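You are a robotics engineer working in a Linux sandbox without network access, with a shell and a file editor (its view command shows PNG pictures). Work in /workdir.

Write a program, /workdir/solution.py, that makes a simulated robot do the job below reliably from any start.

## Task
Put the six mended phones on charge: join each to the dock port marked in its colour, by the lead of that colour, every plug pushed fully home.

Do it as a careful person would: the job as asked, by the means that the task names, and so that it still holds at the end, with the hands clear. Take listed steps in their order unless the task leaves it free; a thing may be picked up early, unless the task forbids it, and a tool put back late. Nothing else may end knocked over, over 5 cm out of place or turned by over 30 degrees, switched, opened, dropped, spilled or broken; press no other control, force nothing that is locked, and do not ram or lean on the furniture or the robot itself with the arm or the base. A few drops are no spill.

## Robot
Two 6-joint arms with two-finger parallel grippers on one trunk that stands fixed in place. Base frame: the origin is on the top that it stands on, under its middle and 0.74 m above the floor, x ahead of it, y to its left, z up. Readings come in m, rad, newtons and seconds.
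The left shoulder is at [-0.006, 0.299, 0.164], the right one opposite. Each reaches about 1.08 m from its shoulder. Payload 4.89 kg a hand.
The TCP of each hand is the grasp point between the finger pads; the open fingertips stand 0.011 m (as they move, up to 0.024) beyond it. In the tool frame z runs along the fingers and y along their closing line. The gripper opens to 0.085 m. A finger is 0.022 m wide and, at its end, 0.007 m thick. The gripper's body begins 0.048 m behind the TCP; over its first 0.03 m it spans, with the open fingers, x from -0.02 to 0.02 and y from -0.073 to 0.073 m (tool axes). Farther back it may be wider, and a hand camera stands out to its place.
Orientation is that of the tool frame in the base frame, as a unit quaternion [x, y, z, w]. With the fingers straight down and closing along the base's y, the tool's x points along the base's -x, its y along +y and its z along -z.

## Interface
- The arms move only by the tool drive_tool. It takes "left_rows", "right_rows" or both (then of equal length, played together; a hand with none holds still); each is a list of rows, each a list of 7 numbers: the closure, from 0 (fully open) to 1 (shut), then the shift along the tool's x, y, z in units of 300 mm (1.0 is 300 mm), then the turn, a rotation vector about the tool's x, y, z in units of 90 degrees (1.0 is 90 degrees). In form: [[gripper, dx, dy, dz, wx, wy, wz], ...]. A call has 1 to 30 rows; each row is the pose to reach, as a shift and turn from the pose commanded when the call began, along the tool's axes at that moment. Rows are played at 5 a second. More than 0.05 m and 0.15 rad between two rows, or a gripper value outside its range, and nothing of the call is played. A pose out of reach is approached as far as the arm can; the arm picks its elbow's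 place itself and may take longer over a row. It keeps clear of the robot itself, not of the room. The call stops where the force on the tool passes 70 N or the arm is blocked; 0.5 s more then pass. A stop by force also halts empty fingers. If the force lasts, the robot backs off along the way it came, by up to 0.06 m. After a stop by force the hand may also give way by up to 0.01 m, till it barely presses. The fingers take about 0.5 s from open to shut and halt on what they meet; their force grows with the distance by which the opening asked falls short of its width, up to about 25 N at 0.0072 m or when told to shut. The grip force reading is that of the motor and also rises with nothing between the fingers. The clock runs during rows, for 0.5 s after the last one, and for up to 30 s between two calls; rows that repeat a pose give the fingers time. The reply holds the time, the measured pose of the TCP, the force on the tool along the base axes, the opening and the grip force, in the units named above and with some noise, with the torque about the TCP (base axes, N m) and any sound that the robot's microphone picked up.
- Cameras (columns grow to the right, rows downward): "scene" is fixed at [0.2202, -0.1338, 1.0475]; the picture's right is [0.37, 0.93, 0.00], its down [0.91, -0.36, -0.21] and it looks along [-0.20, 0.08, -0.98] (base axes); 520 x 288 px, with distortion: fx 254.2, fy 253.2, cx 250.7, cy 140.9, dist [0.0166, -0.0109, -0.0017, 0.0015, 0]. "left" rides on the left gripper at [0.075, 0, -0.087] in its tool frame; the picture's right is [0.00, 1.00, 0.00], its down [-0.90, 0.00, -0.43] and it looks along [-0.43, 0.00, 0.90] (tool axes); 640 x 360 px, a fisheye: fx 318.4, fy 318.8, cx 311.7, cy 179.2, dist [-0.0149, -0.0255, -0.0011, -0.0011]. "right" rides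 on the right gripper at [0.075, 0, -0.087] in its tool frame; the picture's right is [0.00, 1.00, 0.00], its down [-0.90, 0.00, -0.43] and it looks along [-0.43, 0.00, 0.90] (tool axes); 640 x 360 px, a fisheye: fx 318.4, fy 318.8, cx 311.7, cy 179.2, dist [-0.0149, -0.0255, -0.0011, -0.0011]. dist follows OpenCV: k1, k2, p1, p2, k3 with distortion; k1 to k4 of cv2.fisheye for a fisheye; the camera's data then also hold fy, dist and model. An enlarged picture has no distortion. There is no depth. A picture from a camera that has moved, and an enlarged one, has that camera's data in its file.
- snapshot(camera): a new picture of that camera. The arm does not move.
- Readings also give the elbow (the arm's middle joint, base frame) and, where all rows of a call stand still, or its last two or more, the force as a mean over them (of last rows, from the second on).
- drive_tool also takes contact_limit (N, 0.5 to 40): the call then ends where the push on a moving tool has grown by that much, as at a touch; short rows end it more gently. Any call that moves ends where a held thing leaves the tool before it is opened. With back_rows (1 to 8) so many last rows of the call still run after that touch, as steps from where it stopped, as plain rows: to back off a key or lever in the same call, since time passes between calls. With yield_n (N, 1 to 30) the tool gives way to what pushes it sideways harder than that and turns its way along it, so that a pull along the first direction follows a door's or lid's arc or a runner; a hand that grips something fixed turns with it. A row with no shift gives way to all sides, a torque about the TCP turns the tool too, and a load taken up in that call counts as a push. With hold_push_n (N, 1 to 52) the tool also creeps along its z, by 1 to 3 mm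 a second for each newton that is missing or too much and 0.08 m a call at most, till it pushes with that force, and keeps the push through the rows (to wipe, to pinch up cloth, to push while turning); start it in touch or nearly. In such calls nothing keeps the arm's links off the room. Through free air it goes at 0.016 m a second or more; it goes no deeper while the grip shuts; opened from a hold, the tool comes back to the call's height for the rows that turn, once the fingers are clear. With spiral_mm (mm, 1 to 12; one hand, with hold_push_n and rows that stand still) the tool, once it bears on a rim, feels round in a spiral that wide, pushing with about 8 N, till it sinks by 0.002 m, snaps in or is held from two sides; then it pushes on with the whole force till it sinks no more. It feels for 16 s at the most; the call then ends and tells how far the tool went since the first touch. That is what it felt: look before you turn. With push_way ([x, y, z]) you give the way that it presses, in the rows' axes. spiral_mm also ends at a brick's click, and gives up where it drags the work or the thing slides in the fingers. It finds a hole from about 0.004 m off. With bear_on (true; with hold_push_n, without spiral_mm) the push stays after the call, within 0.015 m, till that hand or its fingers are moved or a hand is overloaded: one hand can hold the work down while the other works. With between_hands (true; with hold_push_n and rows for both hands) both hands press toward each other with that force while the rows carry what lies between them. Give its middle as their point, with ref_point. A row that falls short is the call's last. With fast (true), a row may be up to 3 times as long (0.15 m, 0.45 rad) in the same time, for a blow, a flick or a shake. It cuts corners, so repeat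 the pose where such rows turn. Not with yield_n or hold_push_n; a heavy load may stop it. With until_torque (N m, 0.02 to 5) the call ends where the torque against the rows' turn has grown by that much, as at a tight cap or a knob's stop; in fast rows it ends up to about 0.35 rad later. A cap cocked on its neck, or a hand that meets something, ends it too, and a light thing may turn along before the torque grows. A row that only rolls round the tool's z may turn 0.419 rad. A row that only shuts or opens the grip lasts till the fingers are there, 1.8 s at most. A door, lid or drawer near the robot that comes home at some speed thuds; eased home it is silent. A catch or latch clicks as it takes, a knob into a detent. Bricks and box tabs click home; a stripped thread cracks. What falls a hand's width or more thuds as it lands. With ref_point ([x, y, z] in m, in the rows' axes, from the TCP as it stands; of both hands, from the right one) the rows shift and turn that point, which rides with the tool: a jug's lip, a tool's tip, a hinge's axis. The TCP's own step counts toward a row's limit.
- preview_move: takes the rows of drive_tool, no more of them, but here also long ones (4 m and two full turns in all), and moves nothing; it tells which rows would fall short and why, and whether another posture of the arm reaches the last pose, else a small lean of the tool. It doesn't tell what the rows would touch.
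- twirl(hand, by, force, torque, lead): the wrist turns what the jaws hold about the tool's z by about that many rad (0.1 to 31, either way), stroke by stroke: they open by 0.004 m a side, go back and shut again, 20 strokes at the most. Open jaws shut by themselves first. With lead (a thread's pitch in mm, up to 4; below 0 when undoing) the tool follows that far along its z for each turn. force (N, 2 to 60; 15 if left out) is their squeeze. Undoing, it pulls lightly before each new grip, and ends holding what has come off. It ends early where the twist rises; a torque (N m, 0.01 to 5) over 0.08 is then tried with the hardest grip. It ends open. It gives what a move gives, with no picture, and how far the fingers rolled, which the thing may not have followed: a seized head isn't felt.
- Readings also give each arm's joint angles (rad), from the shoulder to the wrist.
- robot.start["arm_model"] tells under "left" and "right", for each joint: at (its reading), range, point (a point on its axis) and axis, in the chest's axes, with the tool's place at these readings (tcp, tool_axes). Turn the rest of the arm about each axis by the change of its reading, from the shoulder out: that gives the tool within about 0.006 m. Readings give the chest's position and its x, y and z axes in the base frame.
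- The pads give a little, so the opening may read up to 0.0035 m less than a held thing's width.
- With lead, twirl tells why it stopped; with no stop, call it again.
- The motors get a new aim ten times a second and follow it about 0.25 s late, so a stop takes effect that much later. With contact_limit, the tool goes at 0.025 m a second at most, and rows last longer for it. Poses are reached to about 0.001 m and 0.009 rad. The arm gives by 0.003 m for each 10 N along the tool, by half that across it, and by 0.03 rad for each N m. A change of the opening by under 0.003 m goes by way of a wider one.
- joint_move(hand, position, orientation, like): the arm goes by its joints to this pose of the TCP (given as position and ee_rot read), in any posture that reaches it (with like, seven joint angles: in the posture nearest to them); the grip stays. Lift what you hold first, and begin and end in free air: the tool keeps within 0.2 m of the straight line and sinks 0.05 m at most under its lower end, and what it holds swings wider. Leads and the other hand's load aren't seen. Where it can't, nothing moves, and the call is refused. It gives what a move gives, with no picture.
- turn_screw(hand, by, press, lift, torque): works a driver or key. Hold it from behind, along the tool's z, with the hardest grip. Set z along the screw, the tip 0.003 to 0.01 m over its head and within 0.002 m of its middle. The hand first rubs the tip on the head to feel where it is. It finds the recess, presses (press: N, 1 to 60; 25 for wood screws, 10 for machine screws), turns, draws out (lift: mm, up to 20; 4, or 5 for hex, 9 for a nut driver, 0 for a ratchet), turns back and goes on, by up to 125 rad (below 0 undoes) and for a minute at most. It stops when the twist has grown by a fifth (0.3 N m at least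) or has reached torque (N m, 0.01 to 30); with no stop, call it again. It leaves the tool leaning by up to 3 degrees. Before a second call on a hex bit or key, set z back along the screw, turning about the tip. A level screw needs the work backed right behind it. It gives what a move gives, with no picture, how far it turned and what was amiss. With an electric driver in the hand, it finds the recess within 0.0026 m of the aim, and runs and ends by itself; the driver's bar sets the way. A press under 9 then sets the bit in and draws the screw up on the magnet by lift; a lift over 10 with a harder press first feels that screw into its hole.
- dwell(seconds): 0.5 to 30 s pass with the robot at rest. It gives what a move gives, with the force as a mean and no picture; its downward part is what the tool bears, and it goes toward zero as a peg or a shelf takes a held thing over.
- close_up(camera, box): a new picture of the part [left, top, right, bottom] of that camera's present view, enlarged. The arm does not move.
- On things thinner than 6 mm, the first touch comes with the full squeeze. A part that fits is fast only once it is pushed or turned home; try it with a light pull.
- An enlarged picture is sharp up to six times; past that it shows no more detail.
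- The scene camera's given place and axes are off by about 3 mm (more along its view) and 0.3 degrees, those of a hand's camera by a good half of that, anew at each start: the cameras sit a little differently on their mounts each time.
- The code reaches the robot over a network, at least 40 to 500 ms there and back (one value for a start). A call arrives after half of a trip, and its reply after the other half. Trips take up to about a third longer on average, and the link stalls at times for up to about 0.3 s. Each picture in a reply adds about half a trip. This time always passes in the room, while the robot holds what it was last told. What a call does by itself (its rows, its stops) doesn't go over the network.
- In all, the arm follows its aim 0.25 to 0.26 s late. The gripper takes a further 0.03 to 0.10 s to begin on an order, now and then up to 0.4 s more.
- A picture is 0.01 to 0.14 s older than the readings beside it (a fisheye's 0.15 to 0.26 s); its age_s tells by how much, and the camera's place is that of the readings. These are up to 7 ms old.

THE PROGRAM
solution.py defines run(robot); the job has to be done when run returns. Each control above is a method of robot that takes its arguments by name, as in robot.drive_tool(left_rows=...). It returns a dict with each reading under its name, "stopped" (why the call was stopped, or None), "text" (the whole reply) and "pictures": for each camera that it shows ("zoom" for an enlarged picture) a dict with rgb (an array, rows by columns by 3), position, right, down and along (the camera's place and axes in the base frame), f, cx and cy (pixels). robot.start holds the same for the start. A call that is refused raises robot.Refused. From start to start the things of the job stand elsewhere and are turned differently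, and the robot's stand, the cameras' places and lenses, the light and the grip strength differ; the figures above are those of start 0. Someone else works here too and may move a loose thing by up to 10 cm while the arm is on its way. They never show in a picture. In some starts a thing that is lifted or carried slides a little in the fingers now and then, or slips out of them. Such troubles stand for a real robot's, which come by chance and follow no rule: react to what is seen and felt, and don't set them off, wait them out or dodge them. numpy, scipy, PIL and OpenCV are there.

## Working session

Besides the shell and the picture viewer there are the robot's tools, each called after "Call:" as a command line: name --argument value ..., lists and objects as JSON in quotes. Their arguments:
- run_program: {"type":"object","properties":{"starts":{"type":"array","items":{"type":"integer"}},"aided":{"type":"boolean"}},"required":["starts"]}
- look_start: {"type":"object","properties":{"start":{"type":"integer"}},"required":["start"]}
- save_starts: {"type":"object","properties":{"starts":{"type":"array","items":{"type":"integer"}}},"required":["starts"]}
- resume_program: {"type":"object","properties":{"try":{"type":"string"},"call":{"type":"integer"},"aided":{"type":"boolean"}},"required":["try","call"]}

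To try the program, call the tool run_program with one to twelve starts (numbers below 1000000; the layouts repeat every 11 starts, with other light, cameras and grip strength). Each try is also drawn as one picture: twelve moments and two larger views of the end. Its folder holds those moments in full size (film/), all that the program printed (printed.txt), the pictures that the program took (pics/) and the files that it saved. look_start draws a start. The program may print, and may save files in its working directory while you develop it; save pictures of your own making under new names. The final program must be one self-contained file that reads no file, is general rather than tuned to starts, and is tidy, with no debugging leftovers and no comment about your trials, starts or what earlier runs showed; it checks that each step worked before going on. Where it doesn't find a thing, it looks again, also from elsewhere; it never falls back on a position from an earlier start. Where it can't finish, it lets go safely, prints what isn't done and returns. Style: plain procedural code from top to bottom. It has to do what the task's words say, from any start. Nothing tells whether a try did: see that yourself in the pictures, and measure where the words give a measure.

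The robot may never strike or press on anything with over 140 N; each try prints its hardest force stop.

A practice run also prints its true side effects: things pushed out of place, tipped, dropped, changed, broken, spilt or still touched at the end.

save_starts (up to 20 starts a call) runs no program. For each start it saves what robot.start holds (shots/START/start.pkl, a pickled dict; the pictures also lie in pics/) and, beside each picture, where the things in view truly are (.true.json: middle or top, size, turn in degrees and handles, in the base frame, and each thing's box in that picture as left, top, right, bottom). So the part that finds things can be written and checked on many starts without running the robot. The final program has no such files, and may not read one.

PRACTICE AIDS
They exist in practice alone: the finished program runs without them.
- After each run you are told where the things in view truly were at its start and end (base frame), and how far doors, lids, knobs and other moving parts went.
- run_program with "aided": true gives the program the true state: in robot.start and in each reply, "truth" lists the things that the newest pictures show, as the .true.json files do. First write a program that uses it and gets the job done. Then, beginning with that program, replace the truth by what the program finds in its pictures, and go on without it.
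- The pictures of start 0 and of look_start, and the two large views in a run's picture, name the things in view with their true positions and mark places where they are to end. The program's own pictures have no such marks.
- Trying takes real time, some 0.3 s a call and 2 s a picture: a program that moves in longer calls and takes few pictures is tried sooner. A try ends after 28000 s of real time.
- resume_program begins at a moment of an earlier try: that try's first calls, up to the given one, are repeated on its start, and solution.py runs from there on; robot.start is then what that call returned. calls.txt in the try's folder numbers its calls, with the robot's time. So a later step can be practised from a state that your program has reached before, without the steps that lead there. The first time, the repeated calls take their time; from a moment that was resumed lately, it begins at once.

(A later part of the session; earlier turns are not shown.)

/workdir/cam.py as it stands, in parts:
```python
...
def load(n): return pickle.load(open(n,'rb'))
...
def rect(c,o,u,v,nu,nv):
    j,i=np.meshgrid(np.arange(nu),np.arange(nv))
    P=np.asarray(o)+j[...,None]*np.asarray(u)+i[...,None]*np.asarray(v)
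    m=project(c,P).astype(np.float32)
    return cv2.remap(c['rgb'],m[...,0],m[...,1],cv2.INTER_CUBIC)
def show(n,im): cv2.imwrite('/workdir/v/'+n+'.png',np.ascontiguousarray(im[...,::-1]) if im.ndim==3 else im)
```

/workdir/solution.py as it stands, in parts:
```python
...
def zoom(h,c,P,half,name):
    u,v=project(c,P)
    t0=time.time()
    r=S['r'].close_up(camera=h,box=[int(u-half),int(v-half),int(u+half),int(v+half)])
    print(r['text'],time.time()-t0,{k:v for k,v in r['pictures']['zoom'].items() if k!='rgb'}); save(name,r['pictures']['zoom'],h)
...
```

Call:
run_program --starts '[0]'

```text
start 0: the program ran to its end; ended at 21 s after 36 calls; force stops 0; side effects: none; picture: runs/004_start0/film.png
truly, at the start (base frame, m): red charging lead middle [0.084, 0.049, 0.002]; red small plug middle [0.171, 0.055, 0.004], turned -101.0 degrees; red large plug middle [0.162, 0.01, 0.005], turned -101.0 degrees; yellow charging lead middle [0.062, 0.281, 0.002]; yellow small plug middle [0.15, 0.274, 0.004], turned -109.0 degrees; yellow large plug middle [0.134, 0.231, 0.005], turned -109.0 degrees; green charging lead middle [0.1, -0.173, 0.002]; green small plug middle [0.166, -0.121, 0.004], turned -61.0 degrees; green large plug middle [0.189, -0.161, 0.005], turned -61.0 degrees; blue charging lead middle [0.067, 0.172, 0.002]; blue small plug middle [0.154, 0.18, 0.004], turned -99.0 degrees; blue large plug middle [0.146, 0.135, 0.005], turned -99.0 degrees; white charging lead middle [0.029, -0.268, 0.002]; white small plug middle [0.095, -0.211, 0.004], turned -65.0 degrees; white large plug middle [0.115, -0.253, 0.005], turned -65.0 degrees; purple charging lead middle [0.057, -0.07, 0.002]
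truly, at the end (base frame, m): red charging lead middle [0.084, 0.049, 0.002]; red small plug middle [0.171, 0.055, 0.004], turned -101.0 degrees; red large plug middle [0.162, 0.01, 0.005], turned -101.0 degrees; yellow charging lead middle [0.062, 0.281, 0.002]; yellow small plug middle [0.15, 0.274, 0.004], turned -109.0 degrees; yellow large plug middle [0.134, 0.231, 0.005], turned -109.0 degrees; green charging lead middle [0.1, -0.173, 0.002]; green small plug middle [0.166, -0.121, 0.004], turned -61.0 degrees; green large plug middle [0.189, -0.161, 0.005], turned -61.0 degrees; blue charging lead middle [0.067, 0.172, 0.002]; blue small plug middle [0.154, 0.18, 0.004], turned -99.0 degrees; blue large plug middle [0.146, 0.135, 0.005], turned -99.0 degrees; white charging lead middle [0.029, -0.268, 0.002]; white small plug middle [0.095, -0.211, 0.004], turned -65.0 degrees; white large plug middle [0.115, -0.253, 0.005], turned -65.0 degrees; purple charging lead middle [0.057, -0.07, 0.002]
ould meet the robot's body; short by 0.041 m and 0.0 rad; no clear posture reaches the last pose from here; it does with the tool turned by [0.367, 0.367, 0.0] rad about the base axes) 0.3
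left [0.08, 0.22, 0.025] left hand would fall short: row 2 (row 2: the arm would meet the robot's body; short by 0.046 m and 0.0 rad; another posture of the arm reaches the last pose) 0.2
left [0.06, 0.15, 0.025] every row is in reach 0.2
left [0.06, 0.1, 0.025] every row is in reach 0.2
left [0.08, 0.012, 0.025] left hand would fall short: row 2 (row 2: the arm would meet the robot's body; short by 0.123 m and 0.0 rad; no clear posture reaches the last pose from here; it does with the tool turned by [-0.262, 0.0, 0.0] rad about the base axes) 0.2
left [0.12, 0.0, 0.025] every row is in reach 0.2
left [0.15, -0.1, 0.025] every row is in reach 0.2
left [0.06, -0.1, 0.025] every row is in reach 0.2
left [0.2, -0.27, 0.025] left hand would fall short: row 1, 2 (row 1: the arm would meet the other arm; short by 0.089 m and 0.0 rad; no clear posture reaches the last pose from here) 0.3
left [0.1, -0.27, 0.025] left hand would fall short: row 1, 2 (row 1: the arm would meet the other arm; short by 0.15 m and 0.0 rad; no clear posture reaches the last pose from here) 0.4
go left [0.22 0.1  0.2 ] err [ 2.2 -0.7  2.5] [0.11 0.34 0.  ] F [0.5, 0.7, -0.5] w 0.0854 None [] t 13.4 real 0.8
go left [0.2  0.05 0.2 ] err [ 0.2 -0.9 -1.4] [ 0.   -0.26 -0.2 ] F [0.1, 0.7, -0.1] w 0.0854 None [] t 17.4 real 2.6
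go left [0.2  0.05 0.2 ] err [-0.7 -0.3 -0.2] [-0.18 -0.17  0.14] F [-0.5, 0.4, 0.0] w 0.0854 None [] t 19.5 real 1.4
t: 19.5
left_position: [0.1993, 0.0497, 0.1998]
left_ee_rot: [0.973, 0.119, -0.196, -0.022]
left_force: [-0.5, 0.4, 0.0]
left_moment: [-0.01, -0.02, -0.01]
left_width: 0.0854
left_grip_force: 0.0
left_joint angles: [0.696, -0.115, 0.0, 2.032, 1.607, 1.316, -2.243]
left_elbow: [0.0168, 0.447, 0.5866]
right_position: [0.35, -0.401, 0.3006]
right_ee_rot: [-0.001, 1.0, 0.001, 0.0]
right_force: [-0.2, -0.4, 1.0]
right_moment: [0.02, -0.02, -0.01]
right_width: 0.0851
right_grip_force: 0.0
right_joint angles: [-0.415, -0.581, 0.0, 2.093, 1.51, 1.569, -0.417]
right_elbow: [-0.1526, -0.3175, 0.5179]
left joints allow a turn about the tool's z of: [0.698, -5.236]
chest position: [0.0, -0.0, 0.1642]
chest axes: [[1.0, 0.0, 0.0], [0.0, 1.0, 0.0], [0.0, 0.0, 1.0]]
go left [0.2  0.15 0.3 ] err [-0.5  4.8  1. ] [-0.18 -0.41  0.01] F [0.4, 0.0, 0.1] w 0.0854 None [] t 20.9 real 1.2
```

```bash
cd /workdir; head -32 runs/004_start0/printed.txt; python3 -c "
from cam import *
d='runs/004_start0/'
L=[load(d+n+'.pkl')['rgb'][::-1,::-1] for n in ['a1','b1','a2','a3','c1']]
L=[cv2.resize(x,(640,640)) for x in L]; L.append(cv2.imread(sorted(__import__('glob').glob(d+'pics/*zoom.png'))[-1])[...,::-1])
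show('a',np.vstack([np.hstack(L[:3]),np.hstack(L[3:])]))
L=[load(d+n+'.pkl')['rgb'][::-1,::-1] for n in ['a','b','c','d','e','f']]
show('b',np.vstack([np.hstack(L[:2]),np.hstack(L[2:4]),np.hstack(L[4:])]))
"
```

```text
go right [ 0.35 -0.4   0.3 ] err [-0.5 -1.3  0.2] [ 0.34 -0.11  0.11] F [0.3, 0.6, -0.1] w 0.0851 None [] t 1.8 real 1.3
go left [0.25 0.2  0.25] err [ 1.5 -0.8 -1.5] [-0.23 -0.23  0.11] F [-0.3, 0.3, 0.0] w 0.0852 None [] t 3.3 real 1.2
go left [0.19  0.188 0.12 ] err [-1.5 -1.  -3.6] [0.   0.   0.11] F [-0.2, 0.2, 0.1] w 0.0852 None [] t 4.8 real 1.1
go left [0.19  0.188 0.06 ] err [ 0.  -1.5 -2.9] [0. 0. 0.] F [0.1, -0.3, 0.1] w 0.0852 None [] t 6.2 real 1.1
2.6883389949798584
7.50 times; it has an f, cx and cy of its own 1.5404667854309082 {'position': array([0.1145, 0.1868, 0.1441]), 'right': array([-2.6e-03,  1.0e+00,  1.0e-04]), 'down': array([0.9028, 0.0023, 0.4301]), 'along': array([ 0.4301,  0.0012, -0.9028]), 'f': 2387.5, 'cx': 309.2, 'cy': -506.8, 'age_s': 0.212}
5.64 times; it has an f, cx and cy of its own 1.641613245010376 {'position': array([0.1145, 0.1868, 0.1441]), 'right': array([-2.6e-03,  1.0e+00,  1.0e-04]), 'down': array([0.9028, 0.0023, 0.4301]), 'along': array([ 0.4301,  0.0013, -0.9028]), 'f': 1795.1, 'cx': 1022.4, 'cy': 755.3, 'age_s': 0.212}
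6.76 times; it has an f, cx and cy of its own 1.673022985458374 {'position': array([0.1145, 0.1868, 0.1441]), 'right': array([-2.7e-03,  1.0e+00,  1.0e-04]), 'down': array([0.9028, 0.0024, 0.4301]), 'along': array([ 0.4301,  0.0013, -0.9028]), 'f': 2150.9, 'cx': 432.2, 'cy': 702.3, 'age_s': 0.222}
go left [0.19  0.147 0.09 ] err [-0.1 -0.2  0. ] [0.   0.   0.11] F [0.3, -0.2, 0.0] w 0.0852 None [] t 8.0 real 1.1
7.50 times; it has an f, cx and cy of its own 1.4117872714996338 {'position': array([0.1143, 0.147 , 0.1771]), 'right': array([-2.6e-03,  1.0e+00,  6.0e-04]), 'down': array([0.9029, 0.0021, 0.4299]), 'along': array([ 0.4299,  0.0016, -0.9029]), 'f': 2387.5, 'cx': 333.7, 'cy': -515.9, 'age_s': 0.225}
go left [0.19  0.147 0.09 ] err [-0.1 -0.2 -0.1] [0.   0.   0.11] F [-1.3, -0.3, 0.1] w 0.0114 None [] t 9.9 real 1.1
5.03 times; it has an f, cx and cy of its own 1.5768394470214844 {'position': array([0.1143, 0.147 , 0.177 ]), 'right': array([-2.7e-03,  1.0e+00,  4.0e-04]), 'down': array([0.903 , 0.0023, 0.4299]), 'along': array([ 0.4299,  0.0015, -0.903 ]), 'f': 1600.5, 'cx': 323.8, 'cy': 32.0, 'age_s': 0.208}
go left [0.19  0.147 0.15 ] err [ 0.5 -1.9  0.3] [-0.11  0.23  0.11] F [0.3, 0.6, 0.4] w 0.0854 None [] t 11.7 real 1.1
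left [0.06, 0.26, 0.025] left hand would fall short: row 1, 2 (row 1: the arm would meet the robot's body; short by 0.028 m and 0.0 rad; no clear posture reaches the last pose from here; it does with the tool turned by [0.367, 0.367, 0.0] rad about the base axes) 0.8
left [0.1, 0.297, 0.025] left hand would fall short: row 1, 2 (row 1: the arm would meet the robot's body; short by 0.06 m and 0.0 rad; no clear posture reaches the last pose from here) 0.3
left [0.15, 0.3, 0.025] left hand would fall short: row 1, 2 (row 1: the arm would meet the robot's body; short by 0.045 m and 0.0 rad; no clear posture reaches the last pose from here; it does with the tool turned by [0.367, 0.367, 0.0] rad about the base axes) 0.3
left [0.174, 0.311, 0.025] left hand would fall short: row 1, 2 (row 1: the arm would meet the robot's body; short by 0.041 m and 0.0 rad; no clear posture reaches the last pose from here; it does with the tool turned by [0.367, 0.367, 0.0] rad about the base axes) 0.3
left [0.08, 0.22, 0.025] left hand would fall short: row 2 (row 2: the arm would meet the robot's body; short by 0.046 m and 0.0 rad; another posture of the arm reaches the last pose) 0.2
left [0.06, 0.15, 0.025] every row is in reach 0.2
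left [0.06, 0.1, 0.025] every row is in reach 0.2
left [0.08, 0.012, 0.025] left hand would fall short: row 2 (row 2: the arm would meet the robot's body; short by 0.123 m and 0.0 rad; no clear posture reaches the last pose from here; it does with the tool turned by [-0.262, 0.0, 0.0] rad about the base axes) 0.2
left [0.12, 0.0, 0.025] every row is in reach 0.2
left [0.15, -0.1, 0.025] every row is in reach 0.2
left [0.06, -0.1, 0.025] every row is in reach 0.2
left [0.2, -0.27, 0.025] left hand would fall short: row 1, 2 (row 1: the arm would meet the other arm; short by 0.089 m and 0.0 rad; no clear posture reaches the last pose from here) 0.3
left [0.1, -0.27, 0.025] left hand would fall short: row 1, 2 (row 1: the arm would meet the other arm; short by 0.15 m and 0.0 rad; no clear posture reaches the last pose from here) 0.4
go left [0.22 0.1  0.2 ] err [ 2.2 -0.7  2.5] [0.11 0.34 0.  ] F [0.5, 0.7, -0.5] w 0.0854 None [] t 13.4 real 0.8
go left [0.2  0.05 0.2 ] err [ 0.2 -0.9 -1.4] [ 0.   -0.26 -0.2 ] F [0.1, 0.7, -0.1] w 0.0854 None [] t 17.4 real 2.6
go left [0.2  0.05 0.2 ] err [-0.7 -0.3 -0.2] [-0.18 -0.17  0.14] F [-0.5, 0.4, 0.0] w 0.0854 None [] t 19.5 real 1.4
t: 19.5
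left_position: [0.1993, 0.0497, 0.1998]
left_ee_rot: [0.973, 0.119, -0.196, -0.022]Traceback (most recent call last):
  File "<string>", line 6, in <module>
    show('a',np.vstack([np.hstack(L[:3]),np.hstack(L[3:])]))
                                         ~~~~~~~~~^^^^^^^
    return _nx.concatenate(arrs, 1, dtype=dtype, casting=casting)
           ~~~~~~~~~~~~~~~^^^^^^^^^^^^^^^^^^^^^^^^^^^^^^^^^^^^^^^
ValueError: all the input array dimensions except for the concatenation axis must match exactly, but along dimension 0, the array at index 0 has size 640 and the array at index 2 has size 289
```

View /workdir/v/a.png

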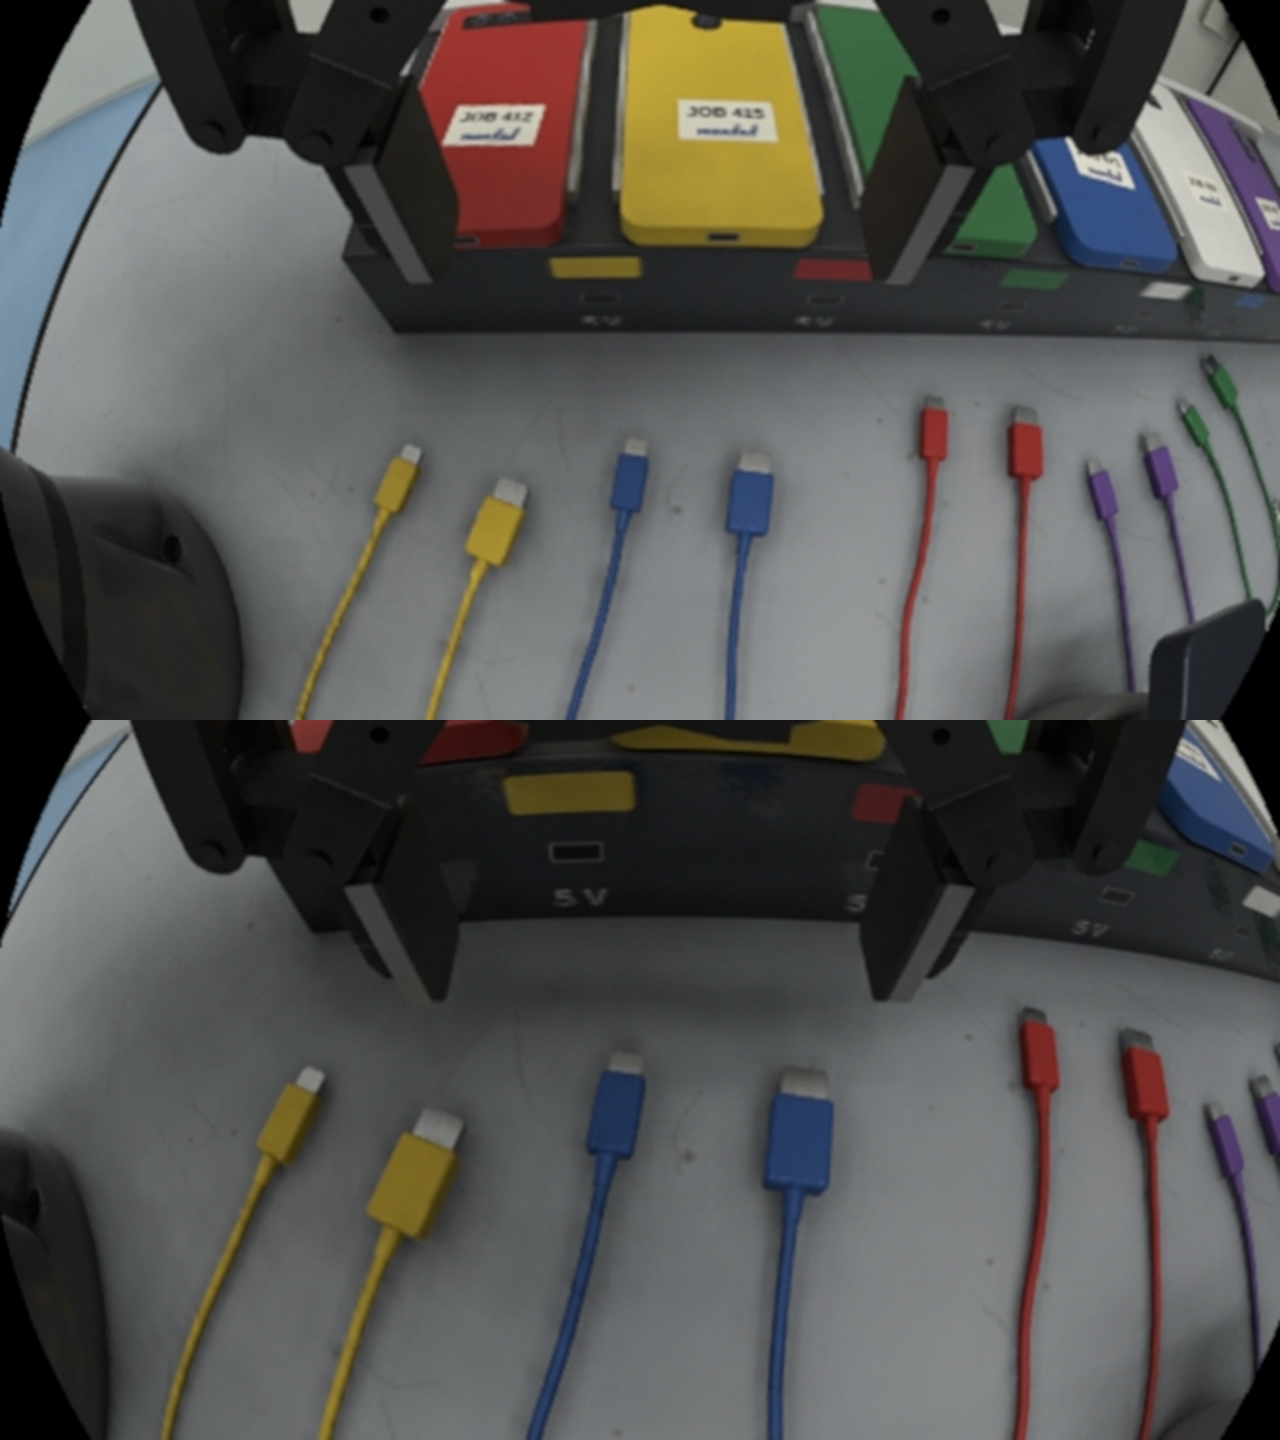

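View /workdir/v/b.png

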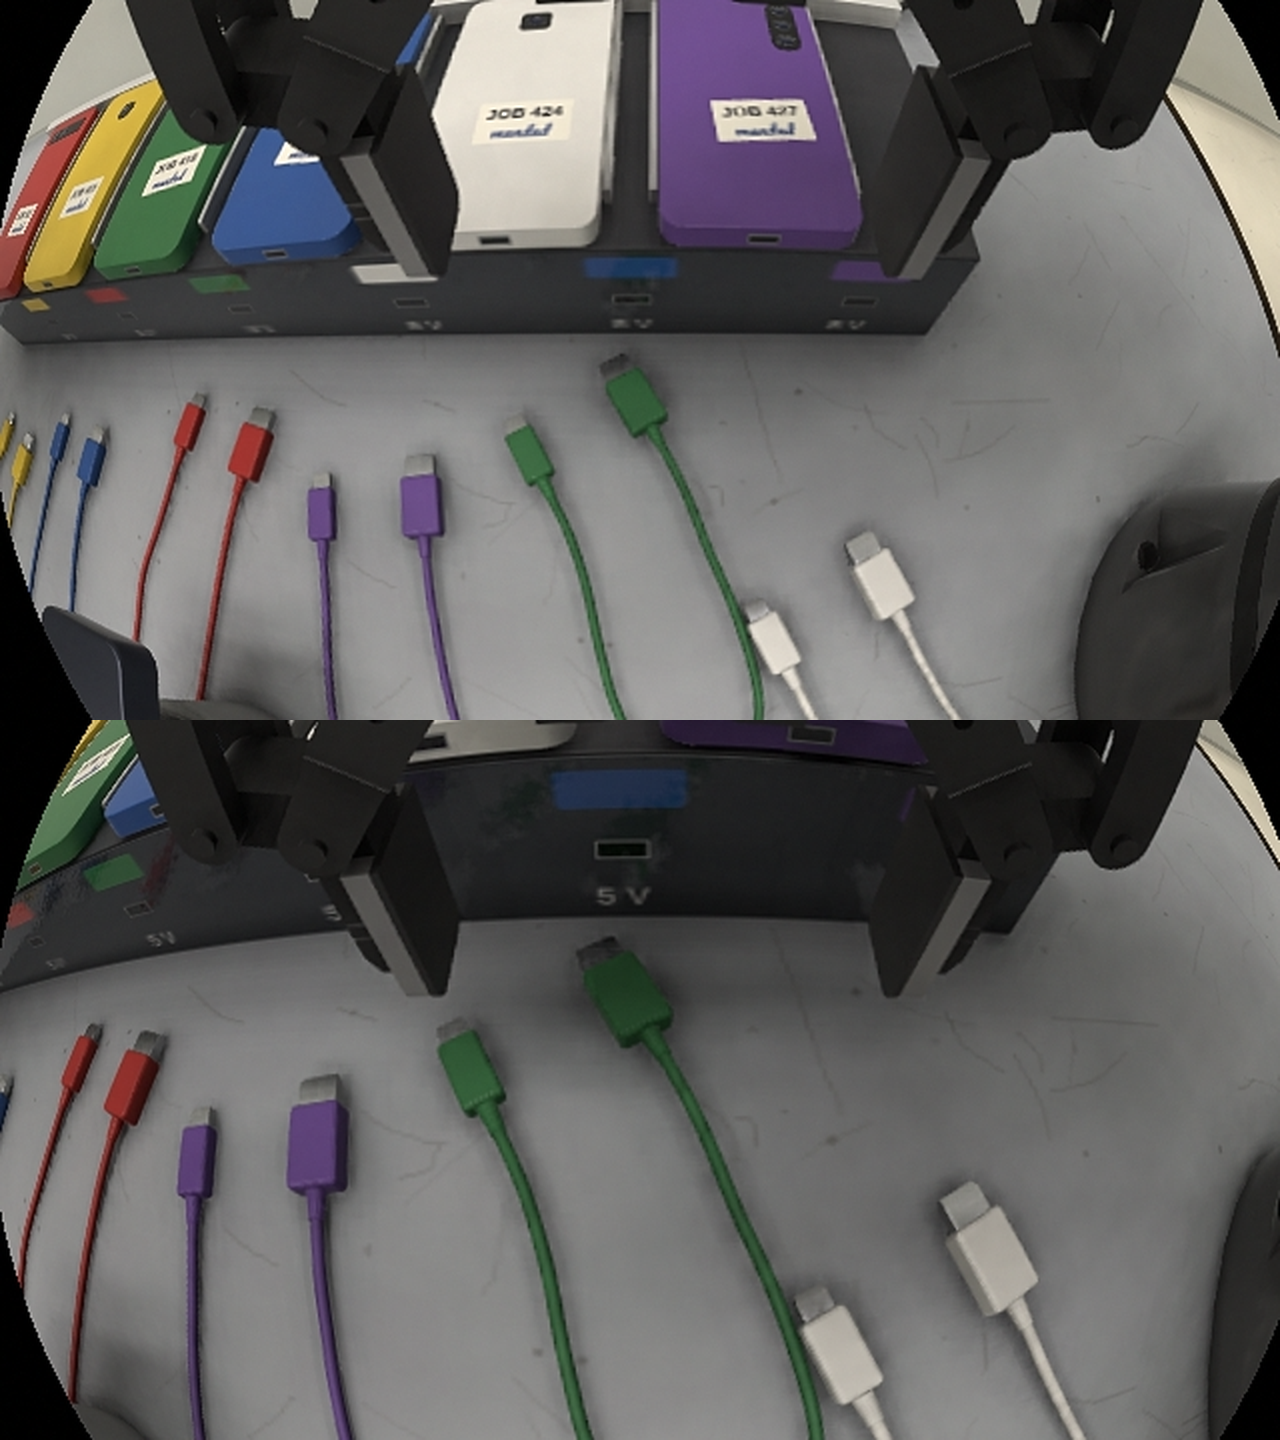

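```bash
cd /workdir; cat >> cam.py <<'EOF'
def mont(n,L,cols,size=None,flip=True):
    L=[x[::-1,::-1] if flip else x for x in L]
    if size: L=[cv2.resize(np.ascontiguousarray(x),size,interpolation=cv2.INTER_AREA) for x in L]
    h=max(x.shape[0] for x in L); w=max(x.shape[1] for x in L)
    W=np.zeros((h*((len(L)+cols-1)//cols),w*cols,3),np.uint8)
    for i,x in enumerate(L): W[i//cols*h:i//cols*h+x.shape[0],i%cols*w:i%cols*w+x.shape[1]]=x
    show(n,W)
EOF
python3 -c "
from cam import *
d='runs/004_start0/'
L=[load(d+n+'.pkl')['rgb'] for n in ['a1','b1','a2','a3','c1']]
print([x.shape for x in L])
L.append(cv2.imread(sorted(__import__('glob').glob(d+'pics/*zoom.png'))[-1])[::-1,::-1,::-1])
mont('a',L,3,(480,480))
mont('b',[load(d+n+'.pkl')['rgb'] for n in ['a','b','c','d','e','f']],2)
"
```

```text
[(640, 640, 3), (640, 640, 3), (640, 640, 3), (640, 640, 3), (640, 640, 3)]
```

View /workdir/v/a.png

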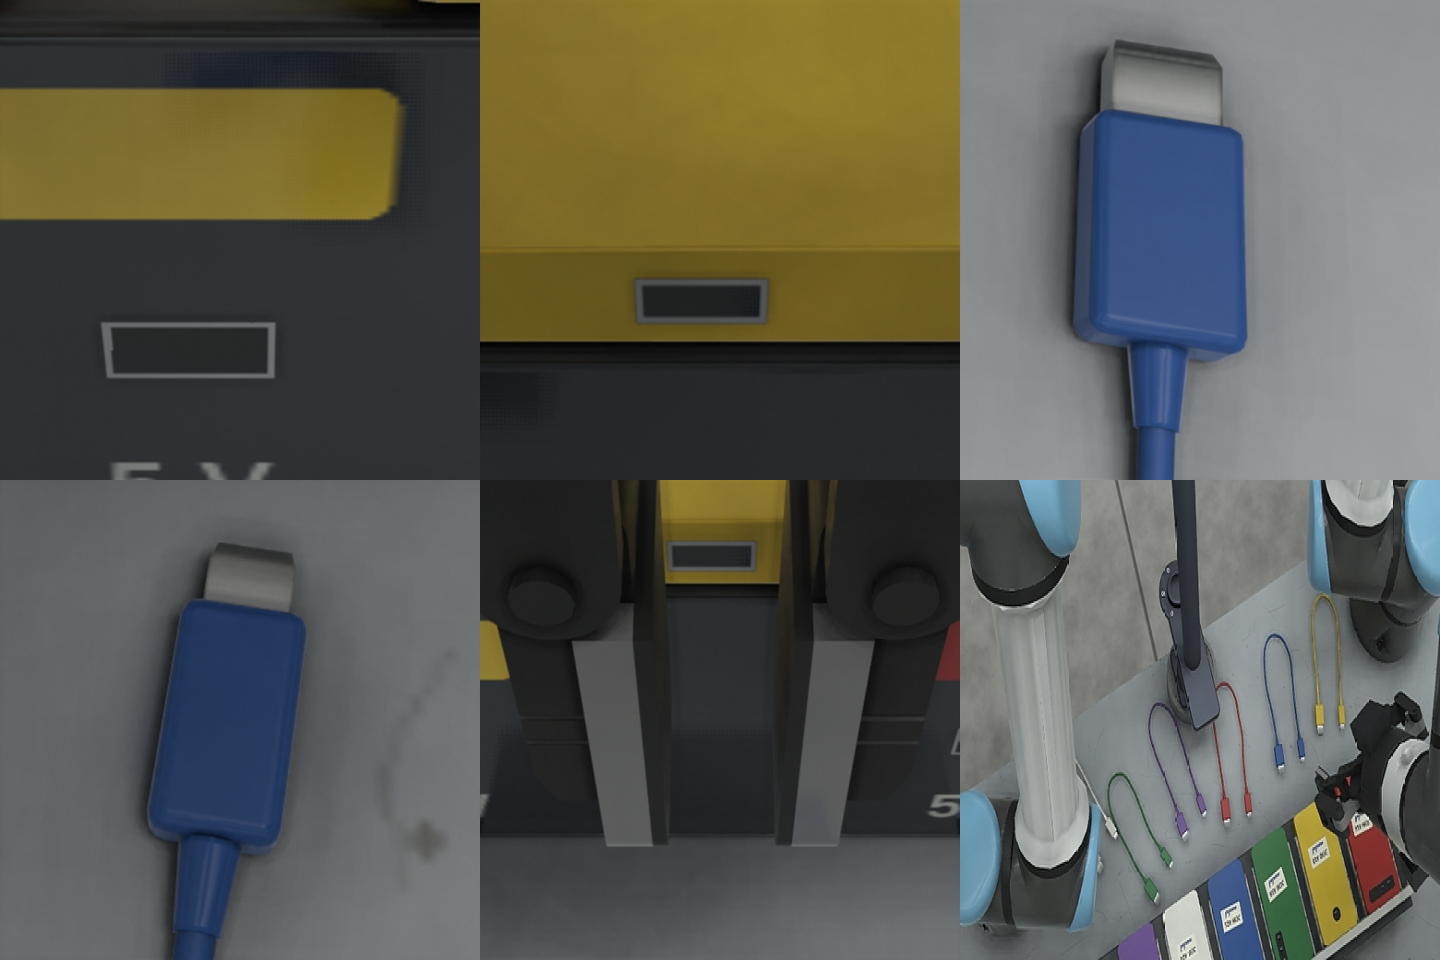

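View /workdir/v/b.png

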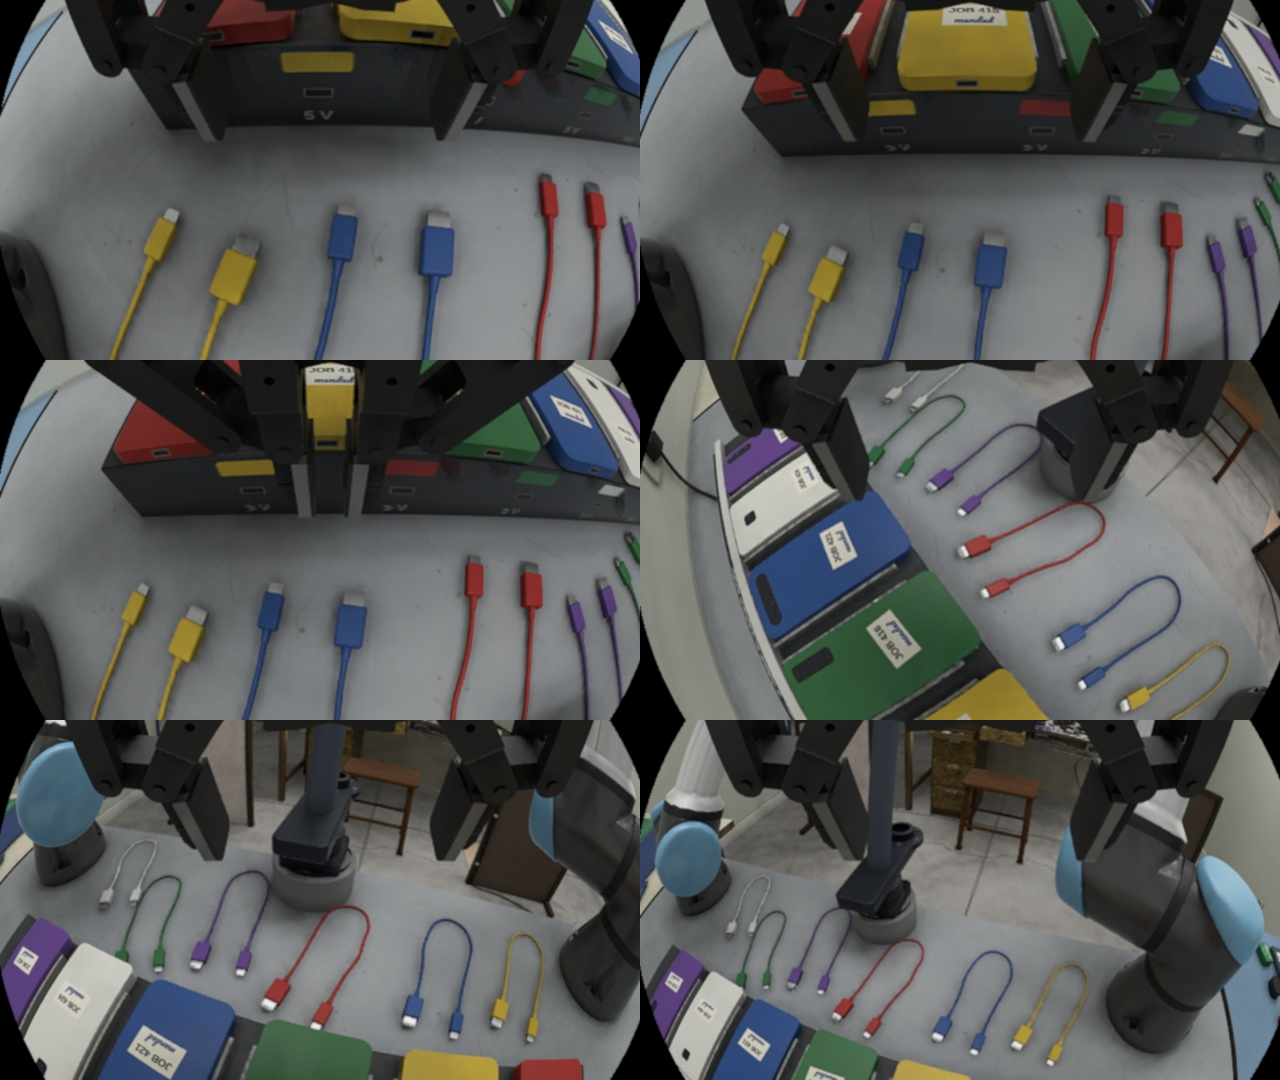

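```bash
cd /workdir; python3 -c "
from cam import *
d='runs/004_start0/'
def grid(im,s=20):
    im=im.copy()
    for k in range(0,im.shape[0],s): im[k,:12 if k%(5*s) else 30]=(255,0,0)
    for k in range(0,im.shape[1],s): im[:12 if k%(5*s) else 30,k]=(255,0,0)
    return im
L=[]
for n,c,yaw,z in (('a2',[0.146,0.135],-9,0.009),('a3',[0.154,0.18],-9,0.007)):
    a=np.radians(yaw); f=np.array([np.cos(a),np.sin(a),0]); l=np.array([-f[1],f[0],0]); s=0.00005
    im=rect(load(d+n+'.pkl'),np.array(c+[z])+f*0.025+l*0.0125,-l*s,-f*s,500,1000); L.append(grid(im))
s=0.00005
a=grid(rect(load(d+'a1.pkl'),[0.2195,0.205,0.042],[0,-s,0],[0,0,-s],600,500))
b=grid(rect(load(d+'b1.pkl'),[0.2195,0.162,0.078],[0,-s,0],[0,0,-s],600,500))
show('a',np.hstack(L+[np.vstack([a,b])]))
"

```

```text
(no output)
```

View /workdir/v/a.png

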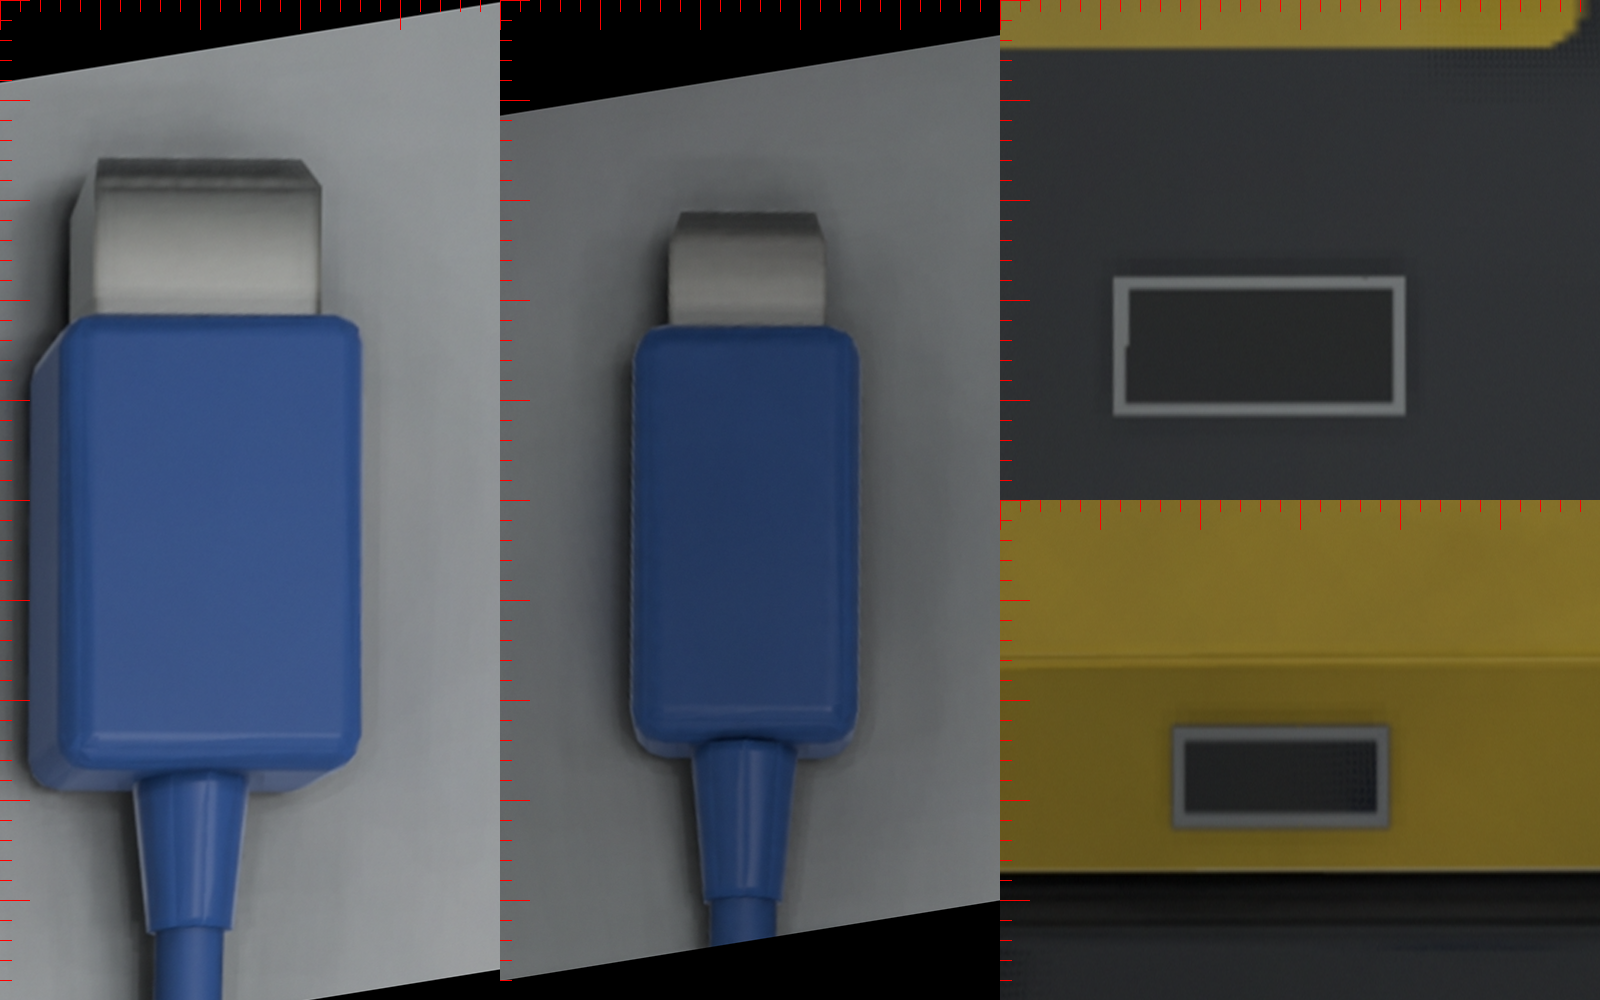

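```bash
cd /workdir; cat > lib1.py <<'EOF'
import numpy as np, cv2, pickle, time
from scipy.spatial.transform import Rotation as Rot
DOWN=np.array([[-1.,0,0],[0,1,0],[0,0,-1]])
S={}
def Rz(a): return Rot.from_rotvec([0,0,a]).as_matrix()
def Ry(a): return Rot.from_rotvec([0,a,0]).as_matrix()
def Rx(a): return Rot.from_rotvec([a,0,0]).as_matrix()
def init(robot):
    S['r']=robot; S['last']=robot.start; S['n']=0
    for h in ('left','right'):
        S[h]=dict(g=1-robot.start[h+'_width']/0.085 if robot.start[h+'_grip_force']<5 else 1.0); S[h]['g']=float(np.clip(S[h]['g'],0,1))
def meas(h):
    r=S['last']; return np.array(r[h+'_position']),Rot.from_quat(r[h+'_ee_rot']).as_matrix()
def clo(w): return float(np.clip(1-w/0.085,0,1))
def go(h,p,R=None,g=None,step=0.04,rstep=0.13,hold=0,smooth=True,**kw):
    s=S[h]; p=np.array(p,float); p0,R0=meas(h); R=R0 if R is None else R; g=s['g'] if g is None else g
    d=R0.T@(p-p0); w=Rot.from_matrix(R0.T@R).as_rotvec()
    n=max(1,int(np.ceil(max(np.linalg.norm(d)/step,np.linalg.norm(w)/rstep)*(1.6 if smooth else 1))))
    if smooth and np.linalg.norm(d)>0.003: n=min(30-hold,n+2)
    u=np.arange(1,n+1)/n
    if smooth: u=u*u*(3-2*u)
    rows=[[g,*(d*k/0.3),*(w*k/(np.pi/2))] for k in u]
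    rows+= [rows[-1]]*hold
    t0=time.time()
    r=S['r'].drive_tool(**{h+'_rows':[[float(x) for x in q] for q in rows]},**kw)
    S['last']=r; s['g']=g
    mp,mR=meas(h)
    extra=[l for l in r['text'].split('\n') if not l.startswith(('left_','right_','t:','chest','left joints','right joints'))]
    print('go',h,np.round(p,4),'err',np.round((mp-p)*1000,1),np.round(np.degrees(Rot.from_matrix(mR@R.T).as_rotvec()),2),'F',r[h+'_force'],'M',r[h+'_moment'],'w',r[h+'_width'],r[h+'_grip_force'],r['stopped'],'t',r['t'],'real',round(time.time()-t0,1),extra)
    return r
def save(name,pic,h=None):
    d=dict(pic)
    if h in('left','right'): d['tcp'],d['R']=meas(h); d['width']=S['last'][h+'_width']
    pickle.dump(d,open(name+'.pkl','wb'))
def project(c,P):
    Q=(np.asarray(P,float)-c['position'])@np.array([c['right'],c['down'],c['along']]).T
    x,y,z=Q
    r=np.hypot(x,y)+1e-12; t=np.arctan2(r,z); k=c['dist']; t2=t*t
    d=t*(1+t2*(k[0]+t2*(k[1]+t2*(k[2]+t2*k[3]))))
    return np.array([c['cx']+c['f']*d*x/r,c['cy']+c['fy']*d*y/r])
def snap(h,name):
    r=S['r'].snapshot(camera=h); c=r['pictures'][h]; save(name,c,h); S['truth']=r.get('truth'); return c
def zoombox(h,box,name):
    r=S['r'].close_up(camera=h,box=box); save(name,r['pictures']['zoom'],h)
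def zoom(h,c,P,half,name):
    u,v=project(c,P)
    zoombox(h,[int(u-half),int(v-half),int(u+half),int(v+half)],name)
def truth(col):
    t=S['truth']; t=t['things'] if isinstance(t,dict) else t
    for x in t:
        if col in x['name']: print('   ',x)
EOF
cat lib1.py > solution.py; cat >> solution.py <<'EOF'
def run(robot):
    init(robot)
    go('right',[0.33,-0.33,0.25],DOWN)
    go('right',[0.25,-0.33,0.15],Rx(0.6)@Rz(np.pi/2)@DOWN)
    h='left'
    go(h,[0.25,0.2,0.25],DOWN)
    a=np.radians(-9); f=np.array([np.cos(a),np.sin(a),0]); R=Rz(a)@DOWN
    c=np.array([0.146,0.135,0])-0.002*f
    go(h,c+[0,0,0.06],R,g=clo(0.028))
    go(h,c+[0,0,0.035],R)
    go(h,c+[0,0,0.035],R)
    snap(h,'a0')
    go(h,c+[0,0,0.015],R,step=0.001,smooth=False,contact_limit=3)
    p,_=meas(h); z=p[2]
    go(h,c+[0,0,z+0.002],R)
    go(h,c+[0,0,z+0.002],R)
    go(h,c+[0,0,z+0.002],R,g=1,hold=3)
    snap(h,'a1')
    zoombox(h,[262,190,362,290],'z1')
    go(h,c+[0,0,0.08],R,step=0.02)
    snap('right','r1'); truth('blue')
    go(h,c+[0,0,0.16],R,step=0.02)
    snap('right','r2'); truth('blue')
    go(h,[0.18,0.135,0.25],DOWN,step=0.02)
    snap('right','r3'); truth('blue')
    go(h,[0.18,0.0,0.25],DOWN,step=0.02)
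    snap('right','r4'); truth('blue')
    zoombox(h,[262,190,362,290],'z2')
    snap(h,'a2')
    go('right',[0.3,-0.5,0.25],Rx(0.6)@Rz(np.pi/2)@DOWN)
    go(h,[0.17,-0.162,0.25],DOWN,step=0.02)
    go(h,[0.17,-0.162,0.12],DOWN,step=0.02)
    snap('right','r5'); truth('blue')
    go(h,[0.17,-0.162,0.047],DOWN,step=0.02)
    snap('right','r6'); truth('blue')
    go(h,[0.188,-0.162,0.047],DOWN,step=0.02)
    snap(h,'a3'); truth('blue')
    zoombox(h,[262,200,362,300],'z3')
    go(h,[0.188,-0.162,0.047],DOWN,step=0.02)
EOF
```

```text
(no output)
```

Call:
run_program --starts '[0]' --aided true

```text
start 0: the program ran to its end; ended at 40 s after 33 calls; force stops 0; side effects: cd blue lead large is still touched; picture: runs/005_start0/film.png
truly, at the start (base frame, m): red charging lead middle [0.084, 0.049, 0.002]; red small plug middle [0.171, 0.055, 0.004], turned -101.0 degrees; red large plug middle [0.162, 0.01, 0.005], turned -101.0 degrees; yellow charging lead middle [0.062, 0.281, 0.002]; yellow small plug middle [0.15, 0.274, 0.004], turned -109.0 degrees; yellow large plug middle [0.134, 0.231, 0.005], turned -109.0 degrees; green charging lead middle [0.1, -0.173, 0.002]; green small plug middle [0.166, -0.121, 0.004], turned -61.0 degrees; green large plug middle [0.189, -0.161, 0.005], turned -61.0 degrees; blue charging lead middle [0.067, 0.172, 0.002]; blue small plug middle [0.154, 0.18, 0.004], turned -99.0 degrees; blue large plug middle [0.146, 0.135, 0.005], turned -99.0 degrees; white charging lead middle [0.029, -0.268, 0.002]; white small plug middle [0.095, -0.211, 0.004], turned -65.0 degrees; white large plug middle [0.115, -0.253, 0.005], turned -65.0 degrees; purple charging lead middle [0.057, -0.07, 0.002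]
truly, at the end (base frame, m): red charging lead middle [0.083, 0.043, 0.002]; red small plug middle [0.171, 0.054, 0.004], turned -99.0 degrees; red large plug middle [0.162, 0.009, 0.005], turned -93.0 degrees; yellow charging lead middle [0.062, 0.281, 0.002]; yellow small plug middle [0.15, 0.274, 0.004], turned -109.0 degrees; yellow large plug middle [0.134, 0.231, 0.005], turned -109.0 degrees; green charging lead middle [0.1, -0.173, 0.002]; green small plug middle [0.166, -0.121, 0.004], turned -61.0 degrees; green large plug middle [0.189, -0.161, 0.005], turned -61.0 degrees; blue charging lead middle [0.087, -0.14, 0.092]; blue small plug middle [0.109, -0.047, 0.018], turned 43.0 degrees; blue large plug middle [0.171, -0.161, 0.159], turned -90.0 degrees; white charging lead middle [0.029, -0.268, 0.002]; white small plug middle [0.095, -0.211, 0.004], turned -65.0 degrees; white large plug middle [0.115, -0.253, 0.005], turned -65.0 degrees; purple charging lead middle [0.057, -0.071, 0.002]
['left hand out of reach, approached as far as the arm can: row 8 (row 8: the arm would meet the other arm; short by 0.018 m and 0.0 rad)']
    {'name': 'blue charging lead', 'centre': [0.088, -0.14, 0.093], 'corners': [[0.054, -0.151, 0.07], [0.056, -0.174, 0.095], [0.153, -0.161, 0.161], [0.108, -0.057, 0.03]], 'top_z': 0.161}
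    {'name': 'blue small plug', 'centre': [0.109, -0.047, 0.018], 'size': [0.012, 0.007, 0.036], 'yaw': 43.0, 'tilt': 41, 'foot_top_z': [0.0, 0.036]}
    {'name': 'blue large plug', 'centre': [0.171, -0.161, 0.161], 'size': [0.016, 0.009, 0.041], 'yaw': -90.0, 'tilt': 90, 'foot_top_z': [0.156, 0.166]}
go left [ 0.17  -0.162  0.047] err [ -1.6   1.2 132.6] [-0.11  0.34  0.  ] F [-0.2, 0.1, -0.4] M [-0.01, -0.02, -0.01] w 0.016 25.3 None t 38.0 real 1.2 ['left hand out of reach, approached as far as the arm can: row 2 (row 2: the arm would meet the other arm; short by 0.006 m and 0.0 rad)']
    {'name': 'blue charging lead', 'centre': [0.087, -0.14, 0.092], 'corners': [[0.053, -0.151, 0.069], [0.056, -0.174, 0.094], [0.153, -0.161, 0.159], [0.108, -0.057, 0.03]], 'top_z': 0.159}
    {'name': 'blue small plug', 'centre': [0.109, -0.047, 0.018], 'size': [0.012, 0.007, 0.036], 'yaw': 43.0, 'tilt': 41, 'foot_top_z': [0.0, 0.036]}
    {'name': 'blue large plug', 'centre': [0.171, -0.161, 0.159], 'size': [0.016, 0.009, 0.041], 'yaw': -90.0, 'tilt': 90, 'foot_top_z': [0.154, 0.163]}
go left [ 0.188 -0.162  0.047] err [-19.6   1.2 132.7] [-0.11  0.34  0.  ] F [0.7, -0.1, 0.0] M [0.01, 0.03, -0.01] w 0.016 24.5 None t 39.0 real 1.0 ['left hand out of reach, approached as far as the arm can: row 2 (row 2: the arm would meet the other arm; short by 0.009 m and 0.0 rad)']
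    {'name': 'blue charging lead', 'centre': [0.087, -0.14, 0.092], 'corners': [[0.053, -0.151, 0.069], [0.056, -0.174, 0.094], [0.153, -0.161, 0.159], [0.108, -0.057, 0.03]], 'top_z': 0.159}
    {'name': 'blue small plug', 'centre': [0.109, -0.047, 0.018], 'size': [0.012, 0.007, 0.036], 'yaw': 43.0, 'tilt': 41, 'foot_top_z': [0.0, 0.036]}
    {'name': 'blue large plug', 'centre': [0.171, -0.161, 0.159], 'size': [0.016, 0.009, 0.041], 'yaw': -90.0, 'tilt': 90, 'foot_top_z': [0.154, 0.164]}
go left [ 0.188 -0.162  0.047] err [-19.6   1.2 132.7] [-0.11  0.34  0.  ] F [-0.4, 0.8, -0.8] M [-0.02, -0.02, -0.01] w 0.016 24.4 None t 40.2 real 1.1 ['left hand out of reach, approached as far as the arm can: row 2 (row 2: the arm would meet the other arm; short by 0.008 m and 0.0 rad)']
```

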